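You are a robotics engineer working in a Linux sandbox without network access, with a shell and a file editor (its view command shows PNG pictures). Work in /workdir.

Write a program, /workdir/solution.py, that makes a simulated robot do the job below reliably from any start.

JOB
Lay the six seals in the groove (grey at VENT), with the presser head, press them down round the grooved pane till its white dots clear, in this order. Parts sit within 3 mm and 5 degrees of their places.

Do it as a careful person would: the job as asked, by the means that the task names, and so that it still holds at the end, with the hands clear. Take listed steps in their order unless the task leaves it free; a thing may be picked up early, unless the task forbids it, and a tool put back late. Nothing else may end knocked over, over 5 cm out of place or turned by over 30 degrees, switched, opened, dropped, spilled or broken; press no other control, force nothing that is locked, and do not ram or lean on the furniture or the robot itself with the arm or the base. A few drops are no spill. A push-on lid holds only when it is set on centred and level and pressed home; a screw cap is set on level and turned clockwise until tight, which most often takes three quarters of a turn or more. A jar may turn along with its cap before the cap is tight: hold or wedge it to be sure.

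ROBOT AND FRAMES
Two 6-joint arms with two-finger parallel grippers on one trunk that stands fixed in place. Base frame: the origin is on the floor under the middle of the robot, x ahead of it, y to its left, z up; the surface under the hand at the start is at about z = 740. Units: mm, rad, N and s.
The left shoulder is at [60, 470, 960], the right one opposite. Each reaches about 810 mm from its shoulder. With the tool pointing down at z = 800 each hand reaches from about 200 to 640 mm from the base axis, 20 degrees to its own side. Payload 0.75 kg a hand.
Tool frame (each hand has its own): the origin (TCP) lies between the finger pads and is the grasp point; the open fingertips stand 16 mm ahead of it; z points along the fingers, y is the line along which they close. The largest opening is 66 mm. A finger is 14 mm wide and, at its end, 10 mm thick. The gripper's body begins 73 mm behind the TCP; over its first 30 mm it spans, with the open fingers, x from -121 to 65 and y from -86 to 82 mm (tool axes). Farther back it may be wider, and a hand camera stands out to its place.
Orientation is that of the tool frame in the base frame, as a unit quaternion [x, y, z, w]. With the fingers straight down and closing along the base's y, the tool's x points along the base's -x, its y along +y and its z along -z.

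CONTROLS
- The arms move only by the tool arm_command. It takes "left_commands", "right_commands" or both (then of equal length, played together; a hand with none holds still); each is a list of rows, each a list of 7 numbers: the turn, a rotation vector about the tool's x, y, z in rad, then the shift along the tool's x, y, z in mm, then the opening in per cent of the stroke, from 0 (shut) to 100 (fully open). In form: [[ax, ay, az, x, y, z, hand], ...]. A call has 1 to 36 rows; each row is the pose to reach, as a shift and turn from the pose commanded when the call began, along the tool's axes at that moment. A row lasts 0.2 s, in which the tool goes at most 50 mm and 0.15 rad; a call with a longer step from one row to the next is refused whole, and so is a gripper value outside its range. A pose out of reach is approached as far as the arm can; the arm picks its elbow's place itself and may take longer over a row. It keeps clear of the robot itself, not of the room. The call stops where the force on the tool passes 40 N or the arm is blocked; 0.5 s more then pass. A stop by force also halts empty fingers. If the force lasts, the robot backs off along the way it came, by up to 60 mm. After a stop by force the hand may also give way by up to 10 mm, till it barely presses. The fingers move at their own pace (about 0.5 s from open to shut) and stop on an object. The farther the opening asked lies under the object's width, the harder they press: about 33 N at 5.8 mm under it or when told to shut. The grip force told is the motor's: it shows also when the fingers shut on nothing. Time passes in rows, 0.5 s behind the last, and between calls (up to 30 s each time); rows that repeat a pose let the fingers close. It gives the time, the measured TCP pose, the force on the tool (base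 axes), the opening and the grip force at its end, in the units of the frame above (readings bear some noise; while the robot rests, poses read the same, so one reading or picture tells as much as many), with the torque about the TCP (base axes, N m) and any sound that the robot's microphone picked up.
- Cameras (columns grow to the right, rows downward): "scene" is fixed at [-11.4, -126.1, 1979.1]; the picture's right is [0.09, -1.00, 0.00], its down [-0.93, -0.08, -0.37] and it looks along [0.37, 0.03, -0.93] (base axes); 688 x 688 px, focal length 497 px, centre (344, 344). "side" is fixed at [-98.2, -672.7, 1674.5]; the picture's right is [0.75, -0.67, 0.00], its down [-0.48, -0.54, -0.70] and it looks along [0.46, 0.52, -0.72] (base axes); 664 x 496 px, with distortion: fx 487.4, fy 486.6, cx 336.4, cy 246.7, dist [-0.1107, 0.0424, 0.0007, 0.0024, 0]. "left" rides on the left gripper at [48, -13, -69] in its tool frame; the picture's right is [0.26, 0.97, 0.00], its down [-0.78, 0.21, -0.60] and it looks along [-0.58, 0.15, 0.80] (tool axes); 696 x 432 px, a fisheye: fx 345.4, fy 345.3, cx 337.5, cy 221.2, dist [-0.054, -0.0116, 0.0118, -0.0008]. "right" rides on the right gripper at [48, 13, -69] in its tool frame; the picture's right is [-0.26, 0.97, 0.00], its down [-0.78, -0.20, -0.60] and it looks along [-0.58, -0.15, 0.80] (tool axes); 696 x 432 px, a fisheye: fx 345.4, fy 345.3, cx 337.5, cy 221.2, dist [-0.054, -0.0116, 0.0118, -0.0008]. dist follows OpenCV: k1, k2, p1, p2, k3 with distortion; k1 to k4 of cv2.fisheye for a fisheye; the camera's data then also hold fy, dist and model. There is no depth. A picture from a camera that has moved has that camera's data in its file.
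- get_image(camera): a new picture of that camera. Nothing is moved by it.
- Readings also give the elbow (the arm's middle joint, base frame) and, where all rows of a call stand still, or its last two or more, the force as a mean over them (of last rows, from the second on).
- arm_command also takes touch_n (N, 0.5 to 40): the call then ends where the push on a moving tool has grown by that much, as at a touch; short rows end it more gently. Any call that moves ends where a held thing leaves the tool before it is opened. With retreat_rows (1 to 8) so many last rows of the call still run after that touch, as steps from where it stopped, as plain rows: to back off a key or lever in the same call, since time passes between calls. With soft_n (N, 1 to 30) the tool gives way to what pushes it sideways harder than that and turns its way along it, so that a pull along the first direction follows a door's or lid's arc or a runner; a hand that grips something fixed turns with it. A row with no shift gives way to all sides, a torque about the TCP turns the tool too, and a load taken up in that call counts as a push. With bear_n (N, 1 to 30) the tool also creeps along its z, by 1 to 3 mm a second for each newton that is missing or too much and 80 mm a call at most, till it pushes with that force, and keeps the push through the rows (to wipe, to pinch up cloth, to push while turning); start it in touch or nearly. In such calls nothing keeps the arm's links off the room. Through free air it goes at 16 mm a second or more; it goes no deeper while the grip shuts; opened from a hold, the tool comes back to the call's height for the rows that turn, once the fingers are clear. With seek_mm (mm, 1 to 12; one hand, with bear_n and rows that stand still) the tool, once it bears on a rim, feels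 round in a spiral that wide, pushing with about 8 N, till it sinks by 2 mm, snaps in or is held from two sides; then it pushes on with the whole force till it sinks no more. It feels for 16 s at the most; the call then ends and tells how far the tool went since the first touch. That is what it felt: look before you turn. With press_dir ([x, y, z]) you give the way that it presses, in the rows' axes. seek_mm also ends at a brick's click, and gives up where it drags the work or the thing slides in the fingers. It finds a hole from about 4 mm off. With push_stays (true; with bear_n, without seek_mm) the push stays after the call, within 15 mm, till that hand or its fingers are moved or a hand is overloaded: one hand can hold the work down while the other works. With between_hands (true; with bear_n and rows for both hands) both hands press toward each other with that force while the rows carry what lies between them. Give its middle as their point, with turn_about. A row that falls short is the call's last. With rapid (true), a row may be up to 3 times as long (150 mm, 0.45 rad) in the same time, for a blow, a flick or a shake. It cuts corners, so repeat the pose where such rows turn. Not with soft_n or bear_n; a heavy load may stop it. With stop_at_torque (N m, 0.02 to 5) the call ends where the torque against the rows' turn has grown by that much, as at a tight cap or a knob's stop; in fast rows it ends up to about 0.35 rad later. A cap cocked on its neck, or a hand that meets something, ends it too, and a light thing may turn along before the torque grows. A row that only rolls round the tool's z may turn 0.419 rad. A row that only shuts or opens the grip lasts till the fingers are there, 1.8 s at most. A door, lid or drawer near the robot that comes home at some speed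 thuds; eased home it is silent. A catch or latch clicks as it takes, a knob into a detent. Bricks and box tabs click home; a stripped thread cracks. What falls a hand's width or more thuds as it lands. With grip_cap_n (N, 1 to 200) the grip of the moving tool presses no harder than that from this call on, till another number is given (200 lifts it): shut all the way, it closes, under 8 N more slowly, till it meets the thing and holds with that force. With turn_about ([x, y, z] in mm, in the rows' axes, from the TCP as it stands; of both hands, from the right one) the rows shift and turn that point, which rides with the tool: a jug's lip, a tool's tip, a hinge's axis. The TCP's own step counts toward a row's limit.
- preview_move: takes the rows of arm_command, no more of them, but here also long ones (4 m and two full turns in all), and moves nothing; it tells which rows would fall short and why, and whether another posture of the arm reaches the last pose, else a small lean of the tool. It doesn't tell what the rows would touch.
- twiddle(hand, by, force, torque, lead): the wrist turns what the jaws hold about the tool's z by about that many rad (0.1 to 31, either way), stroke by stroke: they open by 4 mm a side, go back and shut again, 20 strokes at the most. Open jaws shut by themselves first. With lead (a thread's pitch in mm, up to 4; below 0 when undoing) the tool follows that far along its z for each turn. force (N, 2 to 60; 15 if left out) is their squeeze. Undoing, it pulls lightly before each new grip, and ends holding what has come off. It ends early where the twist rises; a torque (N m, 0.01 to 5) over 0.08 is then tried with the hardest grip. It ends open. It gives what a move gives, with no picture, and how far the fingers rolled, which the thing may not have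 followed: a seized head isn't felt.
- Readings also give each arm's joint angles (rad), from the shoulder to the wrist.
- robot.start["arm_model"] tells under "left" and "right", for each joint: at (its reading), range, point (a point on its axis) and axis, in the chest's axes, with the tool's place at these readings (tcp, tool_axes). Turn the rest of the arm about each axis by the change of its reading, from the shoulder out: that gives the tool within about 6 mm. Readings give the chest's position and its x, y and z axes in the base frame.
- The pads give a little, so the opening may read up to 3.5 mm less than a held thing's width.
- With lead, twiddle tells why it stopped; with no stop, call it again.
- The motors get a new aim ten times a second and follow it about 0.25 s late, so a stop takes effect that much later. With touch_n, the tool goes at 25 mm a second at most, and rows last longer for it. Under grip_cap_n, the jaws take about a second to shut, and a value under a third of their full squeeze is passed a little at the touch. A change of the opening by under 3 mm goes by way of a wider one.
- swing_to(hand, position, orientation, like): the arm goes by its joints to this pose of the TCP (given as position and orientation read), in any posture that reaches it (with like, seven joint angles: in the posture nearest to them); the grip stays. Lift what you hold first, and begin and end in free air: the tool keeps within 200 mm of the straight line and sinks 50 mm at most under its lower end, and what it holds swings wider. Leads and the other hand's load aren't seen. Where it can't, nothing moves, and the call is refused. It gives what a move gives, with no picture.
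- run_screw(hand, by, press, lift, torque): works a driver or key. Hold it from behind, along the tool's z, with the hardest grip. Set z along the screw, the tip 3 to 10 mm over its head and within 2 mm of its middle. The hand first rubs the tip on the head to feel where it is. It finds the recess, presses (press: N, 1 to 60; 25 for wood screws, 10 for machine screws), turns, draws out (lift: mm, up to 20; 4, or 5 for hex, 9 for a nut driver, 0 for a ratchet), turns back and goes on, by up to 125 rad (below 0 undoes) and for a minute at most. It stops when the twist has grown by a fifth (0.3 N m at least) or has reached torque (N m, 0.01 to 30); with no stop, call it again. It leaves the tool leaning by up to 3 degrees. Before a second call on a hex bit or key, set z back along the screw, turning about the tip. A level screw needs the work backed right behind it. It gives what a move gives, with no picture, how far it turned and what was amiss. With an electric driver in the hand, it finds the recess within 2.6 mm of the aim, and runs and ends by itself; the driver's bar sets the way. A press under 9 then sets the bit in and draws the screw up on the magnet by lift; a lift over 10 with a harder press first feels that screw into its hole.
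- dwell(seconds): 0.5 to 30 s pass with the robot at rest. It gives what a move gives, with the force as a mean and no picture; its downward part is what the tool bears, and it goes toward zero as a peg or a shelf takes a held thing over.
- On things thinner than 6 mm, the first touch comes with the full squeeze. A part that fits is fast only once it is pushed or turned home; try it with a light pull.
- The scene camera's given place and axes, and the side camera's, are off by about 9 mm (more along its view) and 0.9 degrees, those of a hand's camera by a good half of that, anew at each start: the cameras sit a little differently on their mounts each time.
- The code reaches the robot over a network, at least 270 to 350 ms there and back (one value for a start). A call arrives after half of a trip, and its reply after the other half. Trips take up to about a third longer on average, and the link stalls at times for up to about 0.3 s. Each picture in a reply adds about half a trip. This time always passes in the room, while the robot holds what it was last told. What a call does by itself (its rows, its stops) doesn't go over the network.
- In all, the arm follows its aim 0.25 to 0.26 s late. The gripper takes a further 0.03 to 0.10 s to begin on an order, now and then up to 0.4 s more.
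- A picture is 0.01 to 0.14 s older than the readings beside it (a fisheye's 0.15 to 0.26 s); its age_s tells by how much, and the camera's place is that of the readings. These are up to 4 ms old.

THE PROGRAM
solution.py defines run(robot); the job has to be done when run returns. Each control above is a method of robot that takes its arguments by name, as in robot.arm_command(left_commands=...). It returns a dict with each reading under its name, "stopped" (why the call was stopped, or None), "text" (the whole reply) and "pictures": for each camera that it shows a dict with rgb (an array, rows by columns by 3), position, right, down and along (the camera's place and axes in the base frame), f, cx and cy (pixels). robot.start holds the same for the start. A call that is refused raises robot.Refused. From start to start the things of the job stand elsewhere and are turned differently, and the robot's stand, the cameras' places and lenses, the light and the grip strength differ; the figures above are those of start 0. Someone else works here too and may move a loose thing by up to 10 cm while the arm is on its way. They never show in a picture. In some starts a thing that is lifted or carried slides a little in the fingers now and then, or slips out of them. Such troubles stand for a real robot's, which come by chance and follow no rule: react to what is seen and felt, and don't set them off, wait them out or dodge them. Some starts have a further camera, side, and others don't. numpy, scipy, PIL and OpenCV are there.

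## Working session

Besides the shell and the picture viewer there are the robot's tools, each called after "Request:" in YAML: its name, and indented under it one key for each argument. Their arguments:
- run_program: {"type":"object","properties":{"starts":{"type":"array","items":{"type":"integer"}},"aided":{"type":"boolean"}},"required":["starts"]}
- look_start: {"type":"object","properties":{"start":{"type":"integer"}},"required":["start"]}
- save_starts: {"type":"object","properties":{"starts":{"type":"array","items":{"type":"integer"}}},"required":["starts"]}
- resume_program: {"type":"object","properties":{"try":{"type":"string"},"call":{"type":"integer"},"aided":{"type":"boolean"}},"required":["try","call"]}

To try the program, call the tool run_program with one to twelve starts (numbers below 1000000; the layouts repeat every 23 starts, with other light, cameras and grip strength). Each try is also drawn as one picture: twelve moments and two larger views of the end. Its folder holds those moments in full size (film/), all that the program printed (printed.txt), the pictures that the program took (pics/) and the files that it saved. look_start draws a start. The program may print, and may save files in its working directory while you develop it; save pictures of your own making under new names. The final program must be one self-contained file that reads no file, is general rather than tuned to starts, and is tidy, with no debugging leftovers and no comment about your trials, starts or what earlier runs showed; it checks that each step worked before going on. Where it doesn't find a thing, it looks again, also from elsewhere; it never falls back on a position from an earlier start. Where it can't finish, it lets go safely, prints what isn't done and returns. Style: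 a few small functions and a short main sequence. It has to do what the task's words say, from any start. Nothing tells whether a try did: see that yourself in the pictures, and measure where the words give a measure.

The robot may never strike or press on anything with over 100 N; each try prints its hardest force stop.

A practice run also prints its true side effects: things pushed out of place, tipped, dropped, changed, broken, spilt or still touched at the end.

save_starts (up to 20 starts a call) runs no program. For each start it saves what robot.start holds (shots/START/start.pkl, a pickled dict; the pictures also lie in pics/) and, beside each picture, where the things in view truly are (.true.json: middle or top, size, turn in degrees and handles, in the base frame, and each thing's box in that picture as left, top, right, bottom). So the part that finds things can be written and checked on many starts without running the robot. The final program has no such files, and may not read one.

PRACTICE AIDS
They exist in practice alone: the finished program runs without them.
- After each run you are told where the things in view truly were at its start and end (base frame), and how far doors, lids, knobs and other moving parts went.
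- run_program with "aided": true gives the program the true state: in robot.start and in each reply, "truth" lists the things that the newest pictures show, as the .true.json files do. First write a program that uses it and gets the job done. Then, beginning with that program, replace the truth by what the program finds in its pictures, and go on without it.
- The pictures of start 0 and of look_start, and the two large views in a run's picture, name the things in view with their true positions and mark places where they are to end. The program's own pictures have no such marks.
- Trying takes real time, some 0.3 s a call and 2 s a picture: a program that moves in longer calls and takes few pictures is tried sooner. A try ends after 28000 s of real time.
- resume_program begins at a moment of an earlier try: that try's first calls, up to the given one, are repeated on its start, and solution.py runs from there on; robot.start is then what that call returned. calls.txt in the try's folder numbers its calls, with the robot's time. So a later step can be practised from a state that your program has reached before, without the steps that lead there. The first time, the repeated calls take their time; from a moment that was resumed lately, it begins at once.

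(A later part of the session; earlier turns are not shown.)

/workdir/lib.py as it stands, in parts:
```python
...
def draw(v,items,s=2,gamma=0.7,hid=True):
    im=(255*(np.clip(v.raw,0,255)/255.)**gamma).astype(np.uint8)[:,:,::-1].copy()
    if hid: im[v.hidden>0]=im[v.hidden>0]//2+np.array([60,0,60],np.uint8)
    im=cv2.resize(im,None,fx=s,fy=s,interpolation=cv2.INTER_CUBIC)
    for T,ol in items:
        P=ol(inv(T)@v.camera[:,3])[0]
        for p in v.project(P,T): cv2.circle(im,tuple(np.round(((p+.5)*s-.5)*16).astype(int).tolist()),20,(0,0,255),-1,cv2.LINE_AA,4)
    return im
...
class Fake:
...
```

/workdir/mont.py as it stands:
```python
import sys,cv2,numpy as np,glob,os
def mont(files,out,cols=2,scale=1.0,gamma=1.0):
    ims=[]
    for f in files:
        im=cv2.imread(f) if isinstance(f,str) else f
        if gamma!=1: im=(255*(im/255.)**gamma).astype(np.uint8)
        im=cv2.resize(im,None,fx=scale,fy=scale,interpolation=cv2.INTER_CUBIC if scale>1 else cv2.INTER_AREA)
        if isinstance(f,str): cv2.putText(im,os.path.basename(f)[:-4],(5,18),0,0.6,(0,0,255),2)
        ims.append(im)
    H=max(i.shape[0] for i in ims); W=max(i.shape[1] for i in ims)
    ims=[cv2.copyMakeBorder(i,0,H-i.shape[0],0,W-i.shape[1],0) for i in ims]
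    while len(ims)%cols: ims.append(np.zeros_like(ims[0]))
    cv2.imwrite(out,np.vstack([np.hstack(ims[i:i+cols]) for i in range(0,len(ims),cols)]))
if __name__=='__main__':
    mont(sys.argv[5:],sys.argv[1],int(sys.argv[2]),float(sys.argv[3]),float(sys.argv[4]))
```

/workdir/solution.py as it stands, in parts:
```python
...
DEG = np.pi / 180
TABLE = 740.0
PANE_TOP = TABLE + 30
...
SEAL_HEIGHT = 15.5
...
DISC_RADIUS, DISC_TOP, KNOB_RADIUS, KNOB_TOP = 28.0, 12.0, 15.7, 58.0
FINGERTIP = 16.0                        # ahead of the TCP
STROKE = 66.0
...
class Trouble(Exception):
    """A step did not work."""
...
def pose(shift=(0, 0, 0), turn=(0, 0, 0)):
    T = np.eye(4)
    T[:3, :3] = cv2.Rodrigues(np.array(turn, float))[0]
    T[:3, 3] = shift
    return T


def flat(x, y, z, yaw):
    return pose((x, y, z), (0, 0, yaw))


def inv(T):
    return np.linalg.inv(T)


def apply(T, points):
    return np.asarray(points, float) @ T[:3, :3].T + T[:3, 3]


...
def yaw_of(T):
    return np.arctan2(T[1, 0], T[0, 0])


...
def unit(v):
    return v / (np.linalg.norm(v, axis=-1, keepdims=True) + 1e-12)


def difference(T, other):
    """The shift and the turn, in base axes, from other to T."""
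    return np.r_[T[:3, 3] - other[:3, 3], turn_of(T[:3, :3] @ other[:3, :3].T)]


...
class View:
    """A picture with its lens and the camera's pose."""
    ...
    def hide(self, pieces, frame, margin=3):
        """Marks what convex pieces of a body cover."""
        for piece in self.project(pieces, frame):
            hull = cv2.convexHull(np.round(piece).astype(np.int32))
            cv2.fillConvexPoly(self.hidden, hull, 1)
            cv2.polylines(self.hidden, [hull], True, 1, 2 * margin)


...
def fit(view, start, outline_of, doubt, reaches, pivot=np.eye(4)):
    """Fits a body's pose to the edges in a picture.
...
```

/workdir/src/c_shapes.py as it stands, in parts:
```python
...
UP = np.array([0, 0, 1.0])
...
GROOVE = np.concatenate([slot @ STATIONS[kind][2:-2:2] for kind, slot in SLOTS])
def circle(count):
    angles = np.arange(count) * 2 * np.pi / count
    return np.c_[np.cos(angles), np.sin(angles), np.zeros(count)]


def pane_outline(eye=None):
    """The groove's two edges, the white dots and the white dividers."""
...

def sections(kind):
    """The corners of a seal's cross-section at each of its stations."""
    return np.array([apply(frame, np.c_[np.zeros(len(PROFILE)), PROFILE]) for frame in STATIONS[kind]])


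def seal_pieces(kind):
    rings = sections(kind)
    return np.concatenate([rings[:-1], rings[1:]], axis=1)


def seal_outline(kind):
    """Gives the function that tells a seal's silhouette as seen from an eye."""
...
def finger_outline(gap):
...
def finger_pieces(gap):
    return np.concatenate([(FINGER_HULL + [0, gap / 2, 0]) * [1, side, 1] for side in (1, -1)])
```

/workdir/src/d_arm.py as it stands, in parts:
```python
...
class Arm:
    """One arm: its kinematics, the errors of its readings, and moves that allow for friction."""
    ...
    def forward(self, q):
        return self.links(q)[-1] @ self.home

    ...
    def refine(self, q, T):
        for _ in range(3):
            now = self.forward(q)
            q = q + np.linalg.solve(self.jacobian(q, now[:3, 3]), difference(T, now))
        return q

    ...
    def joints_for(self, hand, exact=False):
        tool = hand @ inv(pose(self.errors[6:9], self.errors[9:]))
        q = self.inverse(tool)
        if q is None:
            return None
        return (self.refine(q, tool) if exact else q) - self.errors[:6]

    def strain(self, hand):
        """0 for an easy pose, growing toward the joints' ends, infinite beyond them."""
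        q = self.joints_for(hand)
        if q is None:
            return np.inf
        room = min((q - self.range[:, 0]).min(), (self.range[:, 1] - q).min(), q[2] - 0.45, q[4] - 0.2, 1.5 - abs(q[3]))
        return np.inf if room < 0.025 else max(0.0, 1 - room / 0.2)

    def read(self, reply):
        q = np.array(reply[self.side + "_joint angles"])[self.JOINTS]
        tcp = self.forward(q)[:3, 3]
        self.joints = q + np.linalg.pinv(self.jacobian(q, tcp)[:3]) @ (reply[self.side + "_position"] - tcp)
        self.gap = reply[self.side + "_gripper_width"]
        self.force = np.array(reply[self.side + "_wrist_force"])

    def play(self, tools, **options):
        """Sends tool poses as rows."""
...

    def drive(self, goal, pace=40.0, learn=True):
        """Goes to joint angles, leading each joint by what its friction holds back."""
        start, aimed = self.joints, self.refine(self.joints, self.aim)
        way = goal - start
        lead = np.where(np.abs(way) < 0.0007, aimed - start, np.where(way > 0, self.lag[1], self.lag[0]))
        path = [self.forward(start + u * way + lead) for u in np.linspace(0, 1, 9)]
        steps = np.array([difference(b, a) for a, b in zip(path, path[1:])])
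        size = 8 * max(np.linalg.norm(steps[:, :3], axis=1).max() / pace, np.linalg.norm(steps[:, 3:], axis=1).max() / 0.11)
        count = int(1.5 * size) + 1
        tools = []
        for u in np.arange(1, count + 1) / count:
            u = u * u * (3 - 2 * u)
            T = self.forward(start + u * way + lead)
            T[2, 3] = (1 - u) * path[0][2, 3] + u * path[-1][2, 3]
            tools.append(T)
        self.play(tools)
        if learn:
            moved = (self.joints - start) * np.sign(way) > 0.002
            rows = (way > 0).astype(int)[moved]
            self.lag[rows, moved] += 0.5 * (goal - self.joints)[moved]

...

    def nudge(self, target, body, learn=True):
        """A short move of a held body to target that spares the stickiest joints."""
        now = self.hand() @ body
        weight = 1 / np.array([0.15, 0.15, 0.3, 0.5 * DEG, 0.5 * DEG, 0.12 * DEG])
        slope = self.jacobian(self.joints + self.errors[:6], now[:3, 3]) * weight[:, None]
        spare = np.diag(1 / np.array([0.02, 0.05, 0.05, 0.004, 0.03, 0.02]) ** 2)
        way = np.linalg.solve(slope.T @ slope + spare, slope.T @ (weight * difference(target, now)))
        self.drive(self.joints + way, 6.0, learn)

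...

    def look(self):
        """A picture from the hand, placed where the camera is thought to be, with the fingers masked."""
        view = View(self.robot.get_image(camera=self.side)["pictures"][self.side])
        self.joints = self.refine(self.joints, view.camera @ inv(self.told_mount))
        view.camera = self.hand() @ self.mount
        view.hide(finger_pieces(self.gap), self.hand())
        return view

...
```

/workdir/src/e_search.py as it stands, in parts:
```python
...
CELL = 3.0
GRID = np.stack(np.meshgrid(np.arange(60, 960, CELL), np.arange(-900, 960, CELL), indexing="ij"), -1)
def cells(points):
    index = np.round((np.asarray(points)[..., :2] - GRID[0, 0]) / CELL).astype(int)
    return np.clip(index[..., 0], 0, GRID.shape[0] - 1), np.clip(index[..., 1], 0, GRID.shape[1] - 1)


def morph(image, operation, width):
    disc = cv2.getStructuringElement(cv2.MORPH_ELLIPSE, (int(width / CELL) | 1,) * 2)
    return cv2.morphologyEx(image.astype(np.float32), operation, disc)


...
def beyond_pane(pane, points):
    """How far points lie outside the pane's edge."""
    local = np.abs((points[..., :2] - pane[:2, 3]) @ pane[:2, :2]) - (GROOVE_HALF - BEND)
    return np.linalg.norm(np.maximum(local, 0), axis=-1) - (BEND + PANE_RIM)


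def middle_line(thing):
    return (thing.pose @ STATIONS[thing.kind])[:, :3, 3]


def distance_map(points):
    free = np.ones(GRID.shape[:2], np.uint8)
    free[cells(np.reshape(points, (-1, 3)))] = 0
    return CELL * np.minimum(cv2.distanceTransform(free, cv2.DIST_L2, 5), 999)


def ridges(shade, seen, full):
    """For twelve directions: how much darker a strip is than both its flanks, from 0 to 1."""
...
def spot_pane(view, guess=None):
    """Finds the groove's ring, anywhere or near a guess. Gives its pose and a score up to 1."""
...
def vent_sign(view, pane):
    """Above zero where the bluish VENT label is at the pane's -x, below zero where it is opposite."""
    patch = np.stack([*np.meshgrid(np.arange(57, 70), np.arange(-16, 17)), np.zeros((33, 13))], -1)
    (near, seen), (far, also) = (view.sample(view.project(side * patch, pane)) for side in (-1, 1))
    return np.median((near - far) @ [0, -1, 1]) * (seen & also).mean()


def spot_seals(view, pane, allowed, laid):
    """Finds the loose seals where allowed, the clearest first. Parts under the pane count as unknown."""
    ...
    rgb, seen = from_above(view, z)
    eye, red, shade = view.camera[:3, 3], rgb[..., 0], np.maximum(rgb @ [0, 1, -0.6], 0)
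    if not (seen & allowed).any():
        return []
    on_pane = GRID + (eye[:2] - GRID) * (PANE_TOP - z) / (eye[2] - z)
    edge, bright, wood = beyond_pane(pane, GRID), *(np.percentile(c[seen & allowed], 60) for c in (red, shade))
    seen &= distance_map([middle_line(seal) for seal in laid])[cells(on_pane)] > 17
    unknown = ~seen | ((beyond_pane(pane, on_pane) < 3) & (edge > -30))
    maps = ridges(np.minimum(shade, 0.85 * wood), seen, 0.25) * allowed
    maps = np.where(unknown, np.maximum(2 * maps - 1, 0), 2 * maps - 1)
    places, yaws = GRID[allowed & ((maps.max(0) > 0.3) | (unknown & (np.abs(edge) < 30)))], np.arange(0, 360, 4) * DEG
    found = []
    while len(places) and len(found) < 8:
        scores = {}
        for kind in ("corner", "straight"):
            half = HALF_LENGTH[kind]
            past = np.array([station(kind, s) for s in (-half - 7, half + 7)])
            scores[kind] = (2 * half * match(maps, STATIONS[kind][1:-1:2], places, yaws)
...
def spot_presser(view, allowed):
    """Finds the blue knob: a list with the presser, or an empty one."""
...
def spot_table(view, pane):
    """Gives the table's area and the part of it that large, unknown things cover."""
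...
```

View /workdir/v/a.png

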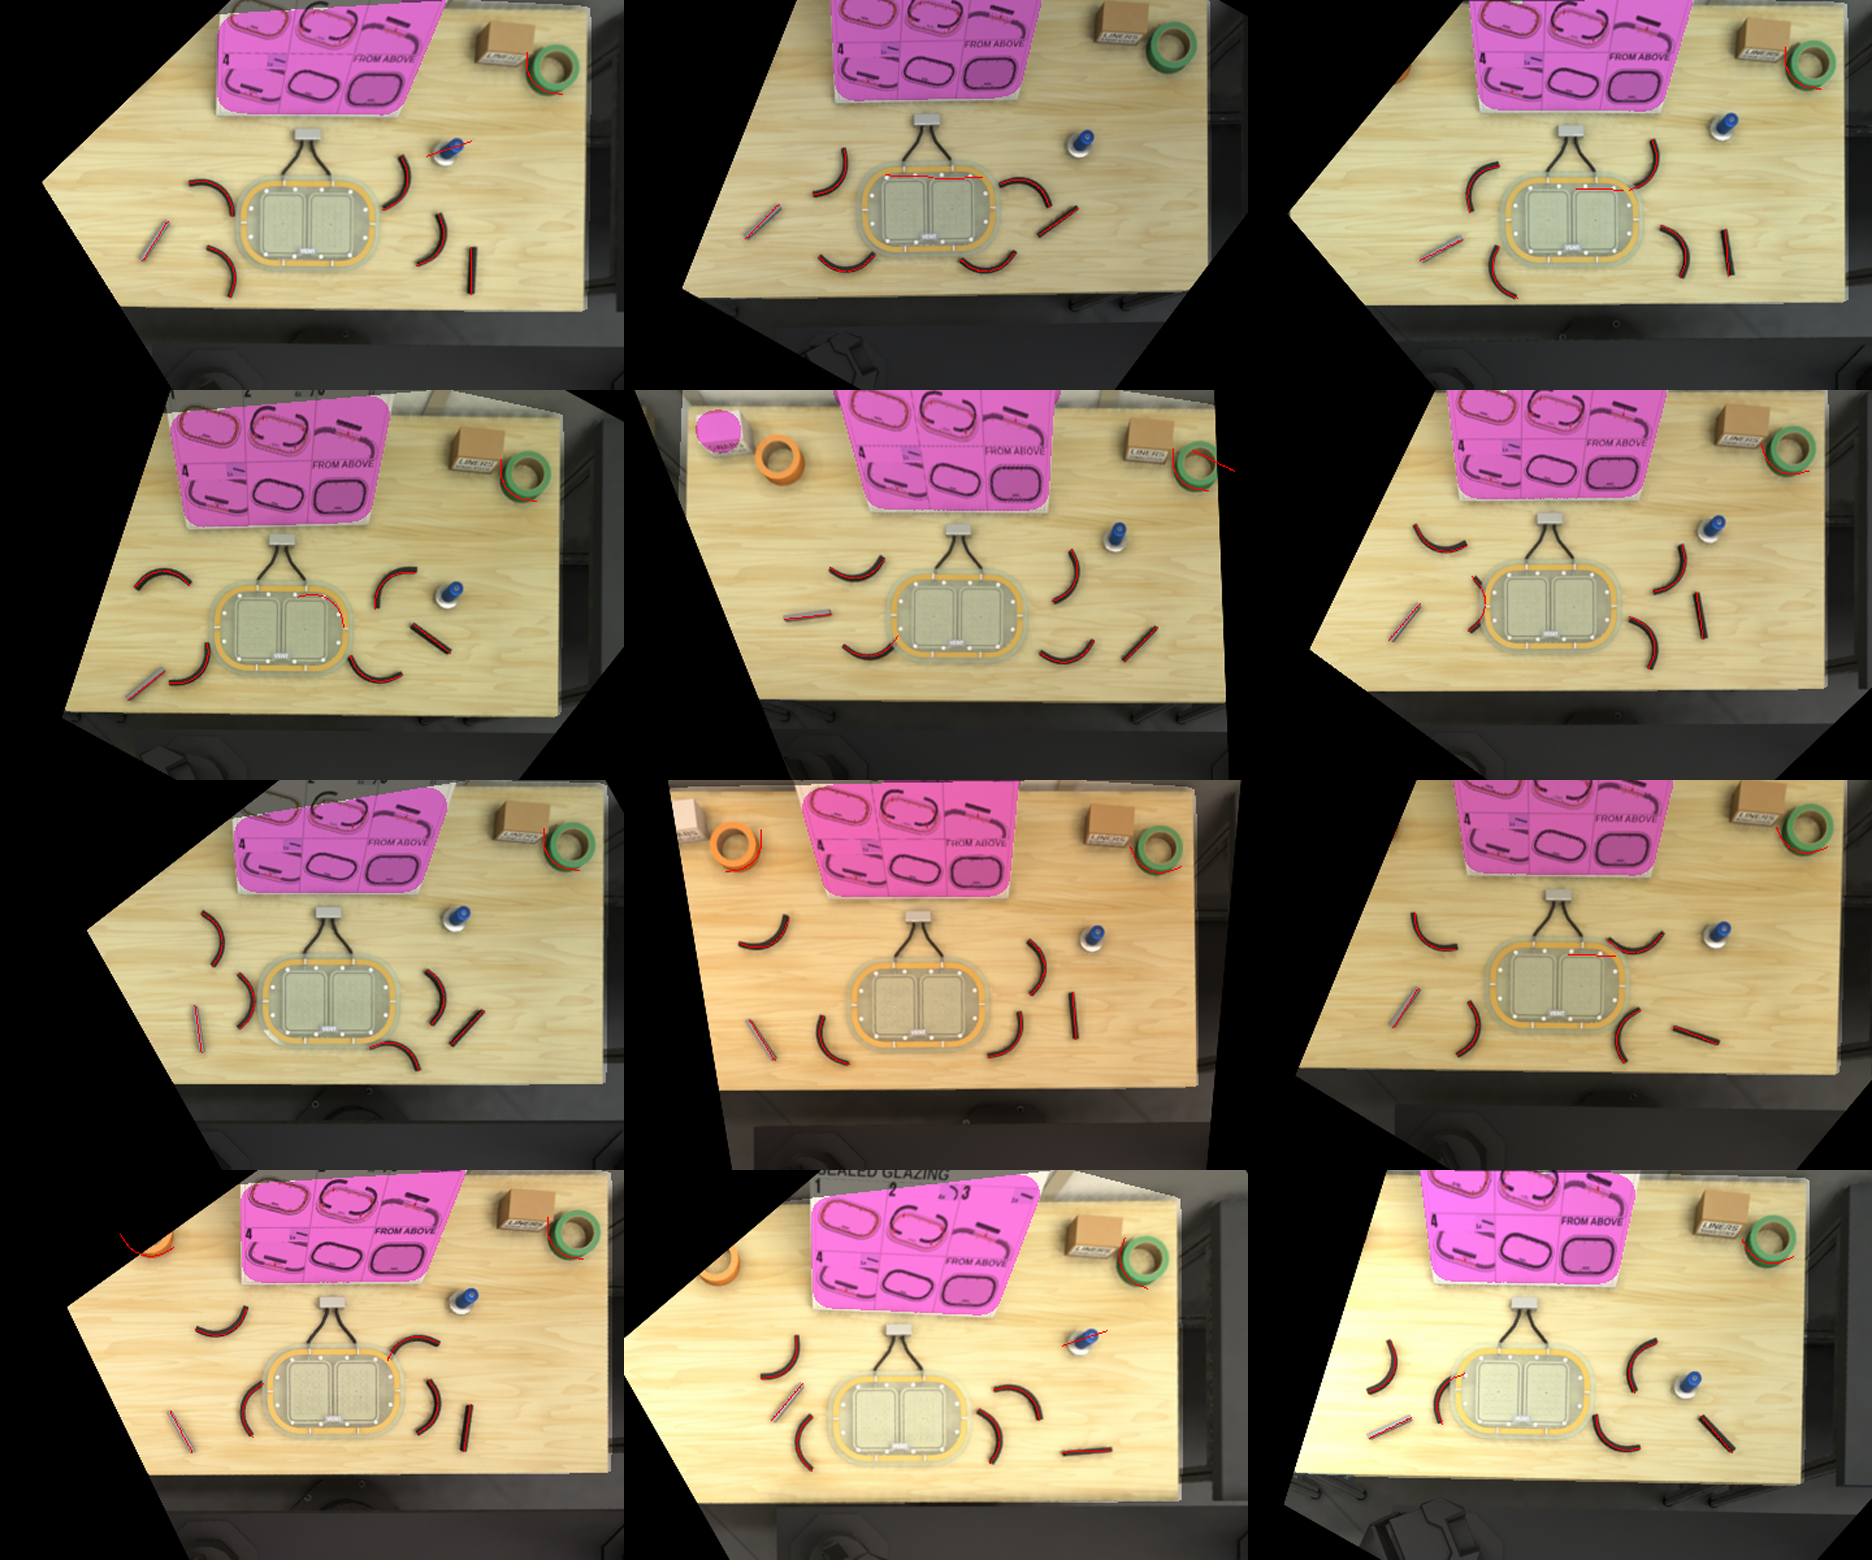

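```bash
cd /workdir; export OMP_NUM_THREADS=1 OPENBLAS_NUM_THREADS=1; python - <<'E'
from lib import *
a=Arm(Fake(0),'left'); print(a.range, a.at, a.points, a.axes, a.told_mount, sep='\n')
E
cat runs/006_start14/out.txt | sed -n 14,60p | cut -c1-200; tail -5 runs/007_start1/calls.txt
```

```text
[[-3.05  3.05]
 [-1.82  1.22]
 [ 0.03  3.11]
 [-3.05  3.05]
 [-1.83  2.2 ]
 [-3.05  3.05]]
[0.4  0.11 1.44 0.   1.6  0.4 ]
[[  59.8  470.1  912.1]
 [  59.8  470.1  960.1]
 [ 145.6  433.4 1251.4]
 [ 329.5  354.8 1254.8]
 [ 421.4  315.4 1256.5]
 [ 420.2  315.8 1151.7]]
[[ 0.    0.   -1.  ]
 [ 0.39  0.92  0.  ]
 [ 0.39  0.92  0.  ]
 [-0.92  0.39 -0.02]
 [ 0.39  0.92 -0.  ]
 [ 0.01 -0.    1.  ]]
[[  0.26  -0.78  -0.58  48.45]
 [  0.97   0.21   0.15 -11.63]
 [  0.    -0.6    0.8  -70.42]
 [  0.     0.     0.     1.  ]]
fingers 100 65.7 0.0 [ 399.3 -249.4  851.6] 
 l 49.3 [367. 634. 850.] err [ 1.  -0.  -0.2] [-0.  -0.2 -0.6] lag [ -4 -25  10 -13  -6   5] F [7.7, 3.5, -3.7] w 66.0 0.0 
 l 58.6 [367. 634. 780.] err [-1.9 -1.7 -2.8] [-0.8  0.3  0.4] lag [  -2    5    8  122  -15 -123] F [0.7, 2.0, -0.1] w 66.0 0.1 
 l 67.2 [367. 634. 790.] err [ 1.4 -2.5  0. ] [-0.5 -0.2 -0.5] lag [  1   8  -5 -25   0  16] F [-5.8, -2.5, 3.0] w 66.0 0.0 
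 l 74.5 [340.7 687.9 775. ] err [11.2 -5.1  2.5] [-2.2 -1.8  3.1] lag [ -7   2  -7 -10  -5   7] F [-6.6, -8.7, 3.1] w 66.0 0.0 
 l 82.6 [360.9 646.6 800. ] err [ 0.1 -0.8 -1.4] [-0.2 -0.2 -0.6] lag [  3 -27   6 -26  -6  21] F [9.5, 7.5, -4.7] w 66.0 0.0 
touch l 85.0 [360.9 646.6 775. ] err [ 1.4 -0.8  1.5] [-0.1 -0.2 -0.6] lag [  1   8  10 -28 -12  25] F [1.6, 0.9, 4.6] w 66.0 0.1 
touch l 86.3 [360.9 646.6 768. ] err [0.  0.2 0.6] [-0.  -0.3 -0.2] lag [ -3  10   6 -29  -7  28] F [1.9, -0.2, 4.0] w 66.0 0.2 
touch l 87.6 [360.9 646.6 764. ] err [0.6 0.1 0.2] [ 0.  -0.3 -0.2] lag [  2  10  -9 -32  -3  31] F [-8.0, -3.7, 5.0] w 66.0 0.1 
touch l 88.8 [360.9 646.6 761. ] err [ 1.  -0.1  0.1] [ 0.  -0.3 -0.3] lag [  2   9  -8 -32  -3  31] F [-7.0, -3.0, 4.8] w 66.0 0.1 
touch l 90.1 [360.9 646.6 758. ] err [1.3 0.  1.1] [-0.  -0.3 -0.1] lag [  2  11  -7 -33  -7  31] F [-7.4, -3.8, 4.3] w 66.0 0.1 
touch l 91.4 [360.9 646.6 755. ] err [ 1.6 -0.   1. ] [-0.  -0.4 -0.2] lag [  2  10  -6 -34  -7  31] F [-6.6, -3.7, 4.9] w 66.0 0.0 
touch l 92.7 [360.9 646.6 752. ] err [1.9 0.3 1.9] [ 0.1 -0.2 -0.2] lag [  0  12  -2 -27 -11  24] F [-7.3, -2.9, 11.1] w 66.0 0.1 
touch l 94.0 [360.9 646.6 749. ] err [2.1 0.7 4.6] [ 0.2 -0.3 -0.2] lag [ -5  20  10 -26 -16  24] F [2.7, 0.7, 22.2] w 66.0 0.0 
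touch l 95.2 [360.9 646.6 746. ] err [2.1 0.7 7.6] [ 0.2 -0.4 -0.2] lag [ -5  29   9 -26 -23  24] F [-0.4, -0.3, 27.5] w 66.0 0.4 
 l 97.0 [360.9 646.6 780. ] err [ 0.3 -0.  -1.2] [ 0.  -0.2  0.4] lag [ -3 -28   7 -29   6  21] F [8.6, 3.2, -6.6] w 66.0 0.1 
 l 98.7 [360.9 646.6 763. ] err [-0.2  0.1  0.5] [ 0.  -0.3 -0.7] lag [ -2  11   3 -30  -4  23] F [3.2, 1.3, 4.6] w 66.0 0.0 
fingers 0 10.7 33.5 [360.  646.4 762.9] 
  TRUTH [([365.0, 633.0, 748.0], 114.0, 0, [740.0, 756.0])]
 l 104.2 [360.9 646.6 850. ] err [-1.6  1.4 -1.9] [0.4 0.2 0.2] lag [  3 -29 -11 -17   9  14] F [-1.4, -0.6, -8.3] w 10.7 33.4 
  TRUTH [([364.0, 633.0, 832.0], 115.0, 0, [824.0, 841.0])]
 l 109.4 [359. 345. 850.] err [ 2.1 -0.3  3.4] [-0.1 -0.9  1. ] lag [  0 -18   6   6  -3  -5] F [11.6, -3.4, -3.6] w 10.7 32.9 
  TRUTH [([362.0, 333.0, 833.0], 90.0, 2, [823.0, 843.0])]
 l 111.7 [359. 345. 810.] err [2.3 0.1 2. ] [-0.1 -0.1  1.2] lag [ -1  12  12   2 -11  -3] F [1.7, -1.9, 5.5] w 10.7 32.5 
  TRUTH [([362.0, 334.0, 792.0], 90.0, 2, [782.0, 802.0])]
 l 113.7 [359. 345. 800.] err [ 0.7 -0.   0.9] [-0.1  0.   0.6] lag [  3  12  12  -1 -11   0] F [3.0, -1.5, 5.2] w 10.7 32.3 
 l 115.0 [359. 345. 797.] err [1.4 2.6 0.4] [ 0.6 -0.4 -1. ] lag [ 2 13  9  0 -7  4] F [1.1, 1.1, 7.8] w 10.7 32.8 
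  TRUTH [([361.0, 337.0, 778.0], 88.0, 3, [768.0, 788.0])]
 l 116.8 [359. 345. 793.] err [1.2 1.5 3.1] [ 0.2 -0.6 -0.1] lag [ 3 23  7 15 -9 -4] F [-3.9, 3.4, 14.6] w 10.7 33.2 
  TRUTH [([361.0, 336.0, 777.0], 89.0, 2, [769.0, 786.0])]
 l 118.6 [359. 345. 790.] err [2.2 0.7 5.9] [ 0.1 -0.6  0.2] lag [  4  30  -8  12 -18  -7] F [-14.2, 8.4, 18.9] w 10.7 32.8 
  TRUTH [([362.0, 335.0, 778.0], 90.0, 0, [770.0, 785.0])]
 l 120.4 [359. 345. 787.] err [2.6 0.2 6.8] [-0.1 -1.1  0.1] lag [  4  35   7  12 -10  -7] F [-2.2, 2.7, 22.4] w 10.8 33.7 
  TRUTH [([362.0, 335.0, 778.0], 90.0, 1, [770.0, 785.0])]
 l 122.2 [359. 345. 784.] err [ 3.  -0.2  8.6] [-0.2 -1.1  0.3] lag [  4  39 -10  10 -15  -8] F [-15.6, 7.4, 23.3] w 10.8 32.9 
  TRUTH [([363.0, 335.0, 778.0], 90.0, 1, [770.0, 785.0])]
 l 124.3 [359. 345. 781.] err [ 3.9 -0.9 10.3] [-0.4 -1.2  0.4] lag [  5  43  -8   6 -19  -7] F [-13.6, 7.0, 27.0] w 10.8 32.5 
  TRUTH [([363.0, 334.0, 778.0], 90.0, 1, [770.0, 785.0])]
fingers 50 33.2 0.6 [363.3 343.8 786.7] stopped in row 1 (left hand): the force on the tool passed its limit at 40 N (the readings are from after the stop); the commanded pose is now the measured one
  TRUTH [([364.0, 334.0, 778.0], 90.0, 0, [770.0, 786.0])]
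 l 128.2 [359. 345. 830.] err [0.7 1.9 8.2] [ 0.1 -0.9  0.4] lag [ -1   5 -13  13  -5 -10] F [-1.1, 0.6, -7.9] w 65.7 0.0 
  TRUTH [([364.0, 334.0, 778.0], 90.0, 0, [770.0, 786.0])]
1.8000000000000114 [-5.7  1.4 36.2] [0.365, 0.066, 0.0, 2.154, 0.068, 0.923, -1.187] [0.367, 0.145, 0.0, 2.204, 0.072, 0.754, -1.194] .01, -0.03]
right_gripper_width: 65.7
right_finger_force: 0.0
right_joint angles: [0.571, 0.342, 0.0, 1.836, 0.01, 0.956, 0.56]
right_elbow: [194.1, -381.3, 1224.6]
6 22.6 s arm_command
7 23.7 s arm_command
8 24.8 s swing_to
9 25.2 s get_image
10 25.7 s get_image
```

```bash
cd /workdir; export OMP_NUM_THREADS=1 OPENBLAS_NUM_THREADS=1; 
python - <<'E'
s=open('/workdir/src/e_search.py').read()
s=s.replace('''    maps = ridges(np.minimum(shade, 0.85 * wood), seen, 0.25) * allowed
''','''    tint = np.log((red + 15) / (rgb[..., 1] + 15))
    plain = np.abs(tint - np.median(tint[seen & allowed]) + 0.07) < 0.2
    maps = ridges(np.minimum(shade, 0.85 * wood), seen, 0.25) * (allowed & plain)
''')
s=s.replace("< 22:","< 35:").replace("> 22]","> 35]")
open('/workdir/src/e_search.py','w').write(s)

s=open('/workdir/src/d_arm.py').read()
old=s[s.index("    def drive(self"):s.index("    def nudge(")]
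new='''    def route(self, start, goal, bow, steps):
        """Tool poses on the way between joint angles: at an even climb, and drawn in toward the shoulder by bow."""
        tools = np.array([self.forward(start + u * (goal - start)) for u in steps])
        tools[:, 2, 3] = (1 - steps) * self.forward(start)[2, 3] + steps * self.forward(goal)[2, 3]
        tools[:, :2, 3] += bow * np.sin(np.pi * steps)[:, None] * unit(self.shoulder[:2] - tools[:, :2, 3])
        return tools

    def drive(self, goal, pace=40.0, bow=0.0, learn=True):
        """Goes to joint angles, leading each joint by what its friction holds back."""
        start, aimed = self.joints, self.refine(self.joints, self.aim)
        way = goal - start
        lead = np.where(np.abs(way) < 0.0007, aimed - start, np.where(way > 0, self.lag[1], self.lag[0]))
        path = self.route(start + lead, goal + lead, bow, np.linspace(0, 1, 9))
        steps = np.array([difference(b, a).reshape(2, 3) for a, b in zip(path, path[1:])])
        count = int(12 * (np.linalg.norm(steps, axis=2) / [pace, 0.11]).max()) + 1
        u = np.arange(1, count + 1) / count
        self.play(self.route(start + lead, goal + lead, bow, u * u * (3 - 2 * u)))
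        if learn:
            moved = (self.joints - start) * np.sign(way) > 0.002
            rows = (way > 0).astype(int)[moved]
            self.lag[rows, moved] += 0.5 * np.clip(goal - self.joints, -0.01, 0.01)[moved]

    def solve(self, hand):
        q = self.joints_for(hand, exact=True)
        if q is None or (q < self.range[:, 0]).any() or (q > self.range[:, 1]).any():
            raise Trouble(f"a pose is beyond the {self.side} arm's reach")
        return q

    def move(self, hand, pace=40.0, learn=True):
        self.drive(self.solve(hand), pace, learn=learn)

'''
s=s.replace(old,new)
s=s.replace("self.drive(self.joints + way, 6.0, learn)","self.drive(self.joints + way, 6.0, learn=learn)")
old=s[s.index("    def look(self"):]
new='''    def picture(self):
        view = View(self.robot.get_image(camera=self.side)["pictures"][self.side])
        self.joints = self.refine(self.joints, view.camera @ inv(self.told_mount))
        return view

    def look(self, view=None):
        """A picture from the hand, placed where the camera is thought to be, with the fingers masked."""
        view = view or self.picture()
        view.camera = self.hand() @ self.mount
        view.hide(finger_pieces(self.gap), self.hand())
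        return view

    def rest(self):
        """The pose beside the shoulder in which the arm is out of the way and out of the cameras' sight."""
        bearing = np.sign(self.shoulder[1]) * 115 * DEG
        return flat(*self.shoulder[:2], self.shoulder[2] + 30, bearing) @ pose((290, 0, 0), (0, np.pi, 0))
'''
s=s.replace(old,new)
open('/workdir/src/d_arm.py','w').write(s)

s=open('/workdir/src/c_shapes.py').read()
s+='''

def hand_points(gap):
    """Points on the fingers, the gripper's body and the camera, to keep them clear of things."""
    finger = [[x * (5 + 0.25 * rise), side * (gap / 2 + y * (2 + 0.43 * rise)), FINGERTIP - rise]
              for rise in (0, 5, 10, 15, 20, 25, 30, 36, 42, 50, 65) for x in (-1, 0, 1) for y in (0.2, 1) for side in (1, -1)]
    body = [[x, y, z] for x in np.linspace(-121, 65, 7) for y in np.linspace(-86, 82, 7) for z in (-73, -105)]
    return np.array(finger + body + [[x, y, -55] for x in (30, 70) for y in (-30, 0, 30)])


def outline_of(kind):
    return presser_outline if kind == "presser" else seal_outline(kind)


def pieces_of(kind):
    if kind != "presser":
        return seal_pieces(kind)
    return np.array([np.vstack([radius * circle(16), radius * circle(16) + top * UP])
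                     for radius, top in ((DISC_RADIUS, DISC_TOP), (KNOB_RADIUS, KNOB_TOP))])


PANE_SLAB = np.array([np.vstack([apply(frame, [0, -PANE_RIM, z]) for frame in GROOVE for z in (0, -9)])])
'''
open('/workdir/src/c_shapes.py','w').write(s)
E
cat > src/f_bench.py <<'E'
# ---------------------------------------------------------------- the bench

def downward(heading, lean):
    """A hand that points down, its camera at the back, its fingers leaning forward to the heading."""
    return flat(0, 0, 0, heading) @ pose(turn=(0, np.pi - lean, 0))


def fit_pane(view, guess, shift, turn, reaches=(5, 3, 2, 1.5, 1)):
    pane, share, count = fit(view, guess, lambda eye: PANE_OUTLINE, [shift] * 3 + [turn] * 3, reaches, inv(guess) @ view.camera)
    note("pane", share, count, difference(pane, guess), view=view, items=[(pane, pane_outline)])
    if share < 0.4 or count < 30:
        raise Trouble("the hand's camera can't make out the groove")
    return pane


class Bench:
    """The two arms and what is known of the pane and the things round it."""

    def __init__(self, robot):
        self.robot, self.arms = robot, [Arm(robot, side) for side in ("left", "right")]
        self.cameras = [name for name in ("scene", "side") if name in robot.start["pictures"]]
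        self.things, self.laid = [], {}
        self.ground = np.full(GRID.shape[:2], TABLE)

    def heights(self, without=None):
        """How high things stand on the table, as a map."""
        heights = self.ground.copy()
        for thing in [*self.things, *self.laid.values()]:
            if thing is without:
                continue
            if thing.kind == "presser":
                parts = [(thing.pose[:3, 3], DISC_RADIUS, DISC_TOP), (thing.pose[:3, 3], KNOB_RADIUS, KNOB_TOP)]
            else:
                parts = [(middle_line(thing), 6, SEAL_HEIGHT)]
            for line, radius, top in parts:
                under = distance_map(line) < radius + 3
                heights[under] = np.maximum(heights[under], line[..., 2].max() + top)
        return heights

    def find_pane(self):
        for name in 2 * self.cameras:
            view = View(self.robot.get_image(camera=name)["pictures"][name])
            pane, score = spot_pane(view)
            if score > 0.6:
                self.pane = pane @ flat(0, 0, 0, np.pi * (vent_sign(view, pane) < 0))
                self.map_table(view)
                self.arms.sort(key=lambda arm: np.linalg.norm(arm.shoulder - pane[:3, 3]))
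                return
        raise Trouble("the pane is not in sight")

    def map_table(self, view):
        """Maps what stands fixed: the pane, the hoses of its holder, and large things such as the leaflet."""
        table, covered = spot_table(view, self.pane)
        local = (GRID - self.pane[:2, 3]) @ self.pane[:2, :2]
        hoses = (local[..., 0] > 110) & (local[..., 0] < 215) & (np.abs(local[..., 1]) < 70)
        covered = morph(covered, cv2.MORPH_DILATE, 25) > 0
        depth = CELL * cv2.distanceTransform(covered.astype(np.uint8), cv2.DIST_L2, 5)
        self.ground = TABLE + np.minimum(3 * depth, 280) + 20 * hoses
        self.ground[beyond_pane(self.pane, GRID) < 1.5] = PANE_TOP
        reach = np.min([np.linalg.norm(GRID - arm.shoulder[:2], axis=2) for arm in self.arms], axis=0)
        self.allowed = (morph(table & ~covered, cv2.MORPH_ERODE, 20) > 0) & ~hoses & (reach < 790)

    def fixed_view(self, name):
        """A picture from a fixed camera, shifted so that the pane lies where the hands found it."""
        view = View(self.robot.get_image(camera=name)["pictures"][name])
        view.camera[:2, 3] += self.pane[:2, 3] - spot_pane(view, self.pane)[0][:2, 3]
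        return view

    def spot(self, view, allowed=True):
        allowed = allowed & self.allowed
        return spot_seals(view, self.pane, allowed, self.laid.values()) + spot_presser(view, allowed)

    def travel(self, arm, hand, load=None):
        """Goes to a pose by a way that clears what stands on the table."""
        goal, heights = arm.solve(hand), self.heights(load and load[0])
        points = hand_points(arm.opening)
        if load:
            points = np.vstack([points, apply(load[1], pieces_of(load[0].kind).reshape(-1, 3)[::7])])

        def room(bow):
            tools = arm.route(arm.joints + arm.errors[:6], goal + arm.errors[:6], bow, np.linspace(0.04, 0.96, 24))
            return min(20, *(clearance(heights, apply(tool, points)) for tool in tools)) - bow / 40

        arm.drive(goal, bow=max((0, 60, 120, 180), key=room))

    def park(self, arm):
        if np.linalg.norm(arm.hand()[:3, 3] - arm.rest()[:3, 3]) > 60:
            self.travel(arm, arm.rest())

    def viewpoints(self, arm, points, count):
        """Easy hand poses, as unlike each other as can be, from which the camera sees one of the points."""
        heights, body, found = self.heights(), hand_points(STROKE), []
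        for point, far, heading, lean in itertools.product(points, (190, 260), np.arange(12) * 30, (0, 15, 30, 45)):
            hand = pose(point) @ downward(heading * DEG, lean * DEG) @ pose((0.34 * far - 48, 0, 69 - 0.94 * far))
            if arm.strain(hand) < 0.4 and clearance(heights, apply(hand, body)) > 55:
                found.append((lean, hand))
        found = [hand for _, hand in sorted(found, key=lambda entry: entry[0])[:60]]
        joints = np.array([arm.joints_for(hand) * [2, 2, 2, 2, 2, 0.7] for hand in found])
        chosen = [int(np.abs(joints[:, 5]).argmin())] if found else []
        while len(chosen) < min(count, len(found)):
            chosen.append(int(np.linalg.norm(joints[:, None] - joints[chosen], axis=2).min(1).argmax()))
        return [found[k] for k in sorted(chosen, key=lambda k: joints[k, 5])]

    def calibrate(self):
        """Finds each camera's seat from the fingers in its pictures, and the arms' errors from the pane."""
        sightings, prior = [], self.pane
        for arm in self.arms:
            seats, before = [], len(sightings)
            for hand in self.viewpoints(arm, apply(self.pane, [[0, y, 0] for y in (0, 80, -80)]), 6):
                self.travel(arm, hand)
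                view = arm.picture()
                view.camera = arm.told_mount
                fingers, share, _ = fit(view, np.eye(4), finger_outline(arm.gap), [4] * 3 + [0.01] * 3, (14, 10, 7, 5, 3, 1.5, 1))
                note("fingers", share, difference(fingers, np.eye(4)))
                if share > 0.6:
                    seats.append(difference(fingers, np.eye(4)))
                    arm.mount = inv(pose(*np.median(seats, axis=0).reshape(2, 3))) @ arm.told_mount
                view = arm.look(view)
                try:
                    pane = fit_pane(view, spot_pane(view, self.pane)[0], 15, 0.1, (12, 12, 8, 5, 3, 2, 1.5, 1))
                except Trouble:
                    continue
                sightings.append((arm, arm.joints, inv(pane) @ view.camera))
                self.solve_errors(sightings, prior)
            self.park(arm)
            if len(sightings) - before < 3:
                raise Trouble(f"the {arm.side} hand's camera can't make out the pane")
        self.map_table(self.fixed_view(self.cameras[0]))

    def solve_errors(self, sightings, prior):
        usual = np.r_[20, 20, 2 * DEG, 2 * [*np.array([1, 1, 1, 3, 1.5, 2]) * DEG, 1.5, 1.5, 1.5, *[0.4 * DEG] * 3]]

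        def misses(x):
            x = x * usual
            self.pane = prior @ flat(x[0], x[1], 0, x[2])
            self.arms[0].errors, self.arms[1].errors = x[3:].reshape(2, 12)
            gaps = [difference(arm.hand(q) @ arm.mount, self.pane @ camera) for arm, q, camera in sightings]
            return np.r_[x / usual, (gaps / np.repeat([1.0, 0.2 * DEG], 3)).ravel()]

        r = misses(least_squares(misses, np.zeros(len(usual)), loss="soft_l1", f_scale=2).x)
        note("solve", np.abs(r[27:]).reshape(-1, 6).max(1), self.pane[:2, 3], self.arms[0].errors[:6] / DEG, self.arms[1].errors[:6] / DEG)


def clearance(heights, points):
    return (points[:, 2] - heights[cells(points)]).min()
E
python - <<'E'
s=open('/workdir/src/c_shapes.py').read()
s=s.replace("def sections(kind):","PANE_OUTLINE = pane_outline()\n\n\ndef sections(kind):")
open('/workdir/src/c_shapes.py','w').write(s)
E
cat > exp/dbg.py <<'E'
import pickle, time, traceback
np.set_printoptions(precision=2, suppress=True, linewidth=220)
_OUT=[None]; _N=[0]; _LAST={}; _VIEWS=[]
def note(*a, view=None, items=()):
    if _OUT[0] is None: _OUT[0]=open('out.txt','w')
    tag=''
    if view is not None:
        _N[0]+=1; tag='[v%d]'%_N[0]
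        _VIEWS.append(dict(n=_N[0],tag=a[0],call=_LAST.get('pic'),camera=view.camera.copy(),hidden=np.packbits(view.hidden),truth=_LAST.get('truth'),
              items=[(T.copy(),ol(inv(T)@view.camera[:,3])[0]) for T,ol in items]))
    print('#%d t%.0f'%(_LAST.get('call',0),_LAST.get('t',0)),tag,*[('%.2f'%x if isinstance(x,(float,np.floating)) else x) for x in a],file=_OUT[0],flush=True)
def true(kind,near):
    tr=[t for t in _LAST.get('truth') or [] if t['name'].startswith(kind)]
    if not tr: return ''
    t=min(tr,key=lambda t:np.linalg.norm(np.array(t['centre'][:2])-near[:2,3]))
    return 'TRUE %s yaw %s tilt %s z %s'%(t['centre'],t['yaw'],t['tilt'],t['foot_top_z'])
class Spy:
    def __init__(s,r): s._r=r; s.start=r.start; s.Refused=r.Refused
    def __getattr__(s,name):
        f=getattr(s._r,name)
        def g(**kw):
            r=f(**kw); _LAST['call']=_LAST.get('call',0)+1
            if 't' in r: _LAST['t']=r['t']
            if r.get('truth'): _LAST['truth']=r['truth']
            if name=='get_image': _LAST['pic']=(_LAST['call'],kw['camera'])
            if r.get('stopped'): note('STOP',r['stopped'])
            if 'sound' in r.get('text','') or 'heard' in r.get('text',''): note('SOUND',[l for l in r['text'].split('\n') if 'sound' in l or 'heard' in l])
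            return r
        return g
_drive=Arm.drive
def _spy_drive(self,goal,pace=40.0,bow=0.0,learn=True):
    q0=self.joints
    _drive(self,goal,pace,bow,learn)
    d=difference(self.hand(),self.hand(goal))
    note('   drive',self.side[0],self.hand()[:3,3].round(0),'bow',bow,'err',d[:3].round(1),(d[3:]/DEG).round(1),'way',((goal-q0)*1000).round().astype(int),'dq',((self.joints-goal)*1000).round().astype(int),'lag',((self.refine(self.joints,self.aim)-self.joints)*1000).round().astype(int),'F',self.force.round().astype(int),'w',self.gap)
Arm.drive=_spy_drive
_run=run
def run(robot):
    try: _run(Spy(robot))
    except Exception:
        note(traceback.format_exc()); print(traceback.format_exc()[-600:])
    finally:
        pickle.dump(_VIEWS,open('views.pkl','wb'))
E
cat > exp/e5.py <<'E'
def run(robot):
    bench=Bench(robot)
    for arm in bench.arms: bench.park(arm)
    bench.find_pane()
    bench.calibrate()
    note(bench.pane[:3,3],yaw_of(bench.pane)/DEG,true('grooved',bench.pane))
    for t in bench.spot(bench.fixed_view('scene')): note(t.kind,apply(t.pose,[0,16.5*(t.kind=='corner'),0]),true(t.kind,t.pose))
E
cat >> lib.py <<'E'
def note(*a,**k): pass
def runviews(run):
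    out={}
    for e in pickle.load(open(run+'/views.pkl','rb')):
        out[e['n']]=e
    return out
def loadview(run,e):
    f='%s/pics/%03d_%s'%(run,*e['call']); p=json.load(open(f+'.json')); p['rgb']=cv2.imread(f+'.png')[:,:,::-1].copy()
    v=View(p); v.raw=p['rgb']; v.camera=e['camera']; v.hidden=np.unpackbits(e['hidden'])[:v.hidden.size].reshape(v.hidden.shape); v.e=e
    return v
def show(run,ns,cols=2,s=1.4,crop=None):
    E=runviews(run); ims=[]
    for n in ns:
        v=loadview(run,E[n]); im=draw(v,[(T,(lambda eye,P=P:[P])) for T,P in E[n]['items']],s)
        if crop: im=im[int(crop[0]*s):int(crop[1]*s),int(crop[2]*s):int(crop[3]*s)].copy()
        cv2.putText(im,'%d %s'%(n,E[n]['tag']),(5,20),0,0.7,(0,0,255),2); ims.append(im)
    mont(ims,'v/a.png',cols)
E
cat > mk.sh <<'E'
#!/bin/bash
cat src/[a-y]_*.py $1 exp/dbg.py > solution.py
E
chmod +x mk.sh; ./mk.sh exp/e5.py; cat > p3.py <<'E'
from lib import *
class F2(Fake):
    def __init__(s,k):
        super().__init__(k); s.p=pickle.load(open('runs/007_start%d/parked.pkl'%k,'rb'))
    def get_image(s,camera): return s.p[camera]
for k in (1,3,11,14):
    b=Bench(F2(k)); b.find_pane(); t0=time.time()
    for arm in b.arms:
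        V=b.viewpoints(arm,apply(b.pane,[[0,y,0] for y in (0,80,-80)]),6)
        print(k,arm.side,time.time()-t0)
        for h in V: print('   ',h[:3,3].round(),round(np.arccos(-h[2,2])/DEG),arm.joints_for(h))
E
python p3.py
```

```text
1 left 0.39166760444641113
    [478. 332. 945.] 0 [ 0.32  0.32  1.52  0.    1.3  -2.82]
    [446. 186. 880.] 0 [ 0.63  0.52  1.43  0.    1.19 -1.46]
    [403. 272. 945.] 0 [ 0.52  0.18  1.73  0.    1.23 -0.  ]
    [403. 152. 945.] 0 [0.75 0.41 1.38 0.   1.35 1.27]
    [446. 318. 880.] 0 [0.38 0.33 1.75 0.   1.06 2.47]
    [458. 137. 945.] 0 [0.7  0.61 1.05 0.   1.48 2.79]
1 right 0.5105860233306885
    [438.  19. 865.] 45 [ 0.74  0.74  1.3   0.9   0.73 -1.41]
    [438.  49. 902.] 30 [ 0.84  0.86  0.82  0.39  1.08 -0.85]
    [403. 112. 857.] 30 [ 1.04  0.97  0.78  0.01  0.87 -0.02]
    [362. 120. 865.] 45 [ 1.11  0.76  1.25 -0.13  0.35  0.17]
    [306. 176. 865.] 45 [ 1.36  1.07  0.65 -0.7   0.96  1.11]
    [306.  96. 865.] 45 [ 1.33  0.73  1.32 -0.9   0.71  1.4 ]
3 left 0.33683156967163086
    [487. 213. 945.] 0 [ 0.54  0.52  1.19  0.    1.42 -2.6 ]
    [455. 307. 880.] 0 [ 0.39  0.36  1.69  0.    1.09 -1.7 ]
    [433. 221. 880.] 0 [0.59 0.42 1.59 0.   1.12 0.06]
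    [412. 113. 945.] 0 [0.79 0.54 1.18 0.   1.43 1.32]
    [455. 279. 880.] 0 [0.45 0.4  1.64 0.   1.11 2.54]
    [467.  98. 945.] 0 [0.74 0.77 0.76 0.   1.61 2.83]
3 right 0.445157527923584
    [447. -20. 865.] 45 [ 0.67  0.68  1.41  0.95  0.75 -1.52]
    [447.  10. 902.] 30 [ 0.78  0.76  1.02  0.43  1.02 -0.96]
    [386.  27. 902.] 30 [ 0.98  0.58  1.35  0.05  0.69 -0.1 ]
    [386. 107. 902.] 30 [ 1.06  0.85  0.85 -0.01  0.92  0.01]
    [315. 137. 865.] 45 [ 1.33  0.88  1.03 -0.79  0.8   1.24]
    [315.  57. 865.] 45 [ 1.29  0.62  1.52 -0.99  0.62  1.49]
11 left 0.4738600254058838
    [421. 324. 945.] 0 [ 0.38  0.16  1.75  0.    1.23 -2.76]
    [361. 439. 945.] 0 [ 0.1  -0.11  2.09  0.    1.16 -0.95]
    [367. 252. 880.] 0 [0.62 0.22 1.92 0.   1.01 0.09]
    [373. 390. 880.] 0 [0.25 0.07 2.13 0.   0.94 1.3 ]
    [361. 209. 945.] 0 [0.71 0.19 1.72 0.   1.24 1.76]
    [416. 384. 945.] 0 [0.24 0.09 1.85 0.   1.2  2.85]
11 right 0.5601599216461182
    [381.  91. 865.] 45 [ 0.92  0.79  1.2   0.8   0.64 -1.19]
    [320. 138. 902.] 30 [ 1.19  0.85  0.85 -0.09  0.92  0.17]
    [305. 192. 865.] 45 [ 1.26  0.95  0.9  -0.29  0.54  0.4 ]
    [249. 168. 865.] 45 [ 1.45  0.97  0.86 -0.77  0.95  1.28]
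14 left 0.4634838104248047
    [478. 324. 945.] 0 [ 0.34  0.33  1.51  0.    1.3  -2.81]
    [438. 421. 880.] 0 [ 0.13  0.23  1.9   0.    1.01 -1.44]
    [424. 252. 880.] 0 [0.54 0.35 1.71 0.   1.08 0.02]
    [430. 390. 880.] 0 [0.21 0.22 1.91 0.   1.01 1.26]
    [418. 209. 945.] 0 [0.63 0.33 1.51 0.   1.3  1.68]
    [473. 384. 945.] 0 [0.21 0.26 1.61 0.   1.27 2.82]
14 right 0.5483405590057373
    [438.  91. 865.] 45 [ 0.84  0.94  0.92  0.73  0.79 -1.12]
    [362. 112. 865.] 45 [ 1.1   0.74  1.3  -0.13  0.32  0.16]
    [362. 192. 865.] 45 [ 1.17  1.06  0.67 -0.14  0.63  0.2 ]
    [306. 168. 865.] 45 [ 1.36  1.02  0.76 -0.72  0.92  1.15]
```

```bash
cd /workdir; sed -i 's/key=lambda entry: entry\[0\])\[:60\]/key=lambda entry: entry[0])[:140]/' src/f_bench.py; ./mk.sh exp/e5.py
```

```text
(no output)
```

Request:
run_program:
  starts: [1,14]
  aided: true

```text
start 1: the program ran to its end; ended at 152 s after 49 calls; force stops 0; side effects: none; picture: runs/008_start1/film.png
truly, at the start (base frame, mm): corner seal middle [545.0, 45.0, 748.0], turned 163.0 degrees; corner seal middle [520.0, 470.0, 748.0], turned -126.0 degrees; corner seal middle [346.0, 445.0, 748.0], turned -155.0 degrees; corner seal middle [414.0, -38.0, 748.0], turned 159.0 degrees; straight seal middle [349.0, -124.0, 748.0], turned 178.0 degrees; vent seal middle [409.0, 608.0, 748.0], turned -33.0 degrees; presser head middle [616.0, -58.0, 769.0], turned -143.0 degrees; grooved pane middle [449.0, 260.0, 766.0], turned -90.0 degrees
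truly, at the end (base frame, mm): corner seal middle [545.0, 45.0, 748.0], turned 163.0 degrees; corner seal middle [520.0, 470.0, 748.0], turned -126.0 degrees; corner seal middle [346.0, 445.0, 748.0], turned -155.0 degrees; corner seal middle [414.0, -38.0, 748.0], turned 159.0 degrees; straight seal middle [349.0, -124.0, 748.0], turned 178.0 degrees; vent seal middle [409.0, 608.0, 748.0], turned -33.0 degrees; presser head middle [616.0, -58.0, 769.0], turned -143.0 degrees; grooved pane middle [449.0, 260.0, 766.0], turned -90.0 degrees

start 14: the program ran to its end; ended at 134 s after 39 calls; force stops 0; side effects: none; picture: runs/008_start14/film.png
truly, at the start (base frame, mm): corner seal middle [526.0, 65.0, 748.0], turned -21.0 degrees; corner seal middle [499.0, 647.0, 748.0], turned 158.0 degrees; corner seal middle [444.0, 507.0, 748.0], turned -26.0 degrees; corner seal middle [354.0, 121.0, 748.0], turned 55.0 degrees; straight seal middle [368.0, -118.0, 748.0], turned 45.0 degrees; vent seal middle [367.0, 634.0, 748.0], turned 116.0 degrees; presser head middle [473.0, -44.0, 769.0], turned 119.0 degrees; grooved pane middle [449.0, 331.0, 766.0], turned -90.0 degrees; seal leaflet middle [797.0, 331.0, 873.0], turned -90.0 degrees
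truly, at the end (base frame, mm): corner seal middle [526.0, 65.0, 748.0], turned -21.0 degrees; corner seal middle [499.0, 647.0, 748.0], turned 158.0 degrees; corner seal middle [444.0, 507.0, 748.0], turned -26.0 degrees; corner seal middle [354.0, 121.0, 748.0], turned 55.0 degrees; straight seal middle [368.0, -118.0, 748.0], turned 45.0 degrees; vent seal middle [367.0, 634.0, 748.0], turned 116.0 degrees; presser head middle [473.0, -44.0, 769.0], turned 119.0 degrees; grooved pane middle [449.0, 331.0, 766.0], turned -90.0 degrees
Traceback (most recent call last):
  File "solution.py", line 832, in run
    try: _run(Spy(robot))
         ~~~~^^^^^^^^^^^^
  File "solution.py", line 791, in run
    bench.calibrate()
    ~~~~~~~~~~~~~~~^^
  File "solution.py", line 768, in calibrate
    raise Trouble(f"the {arm.side} hand's camera can't make out the pane")
<run_path>.Trouble: the right hand's camera can't make out the pane
```

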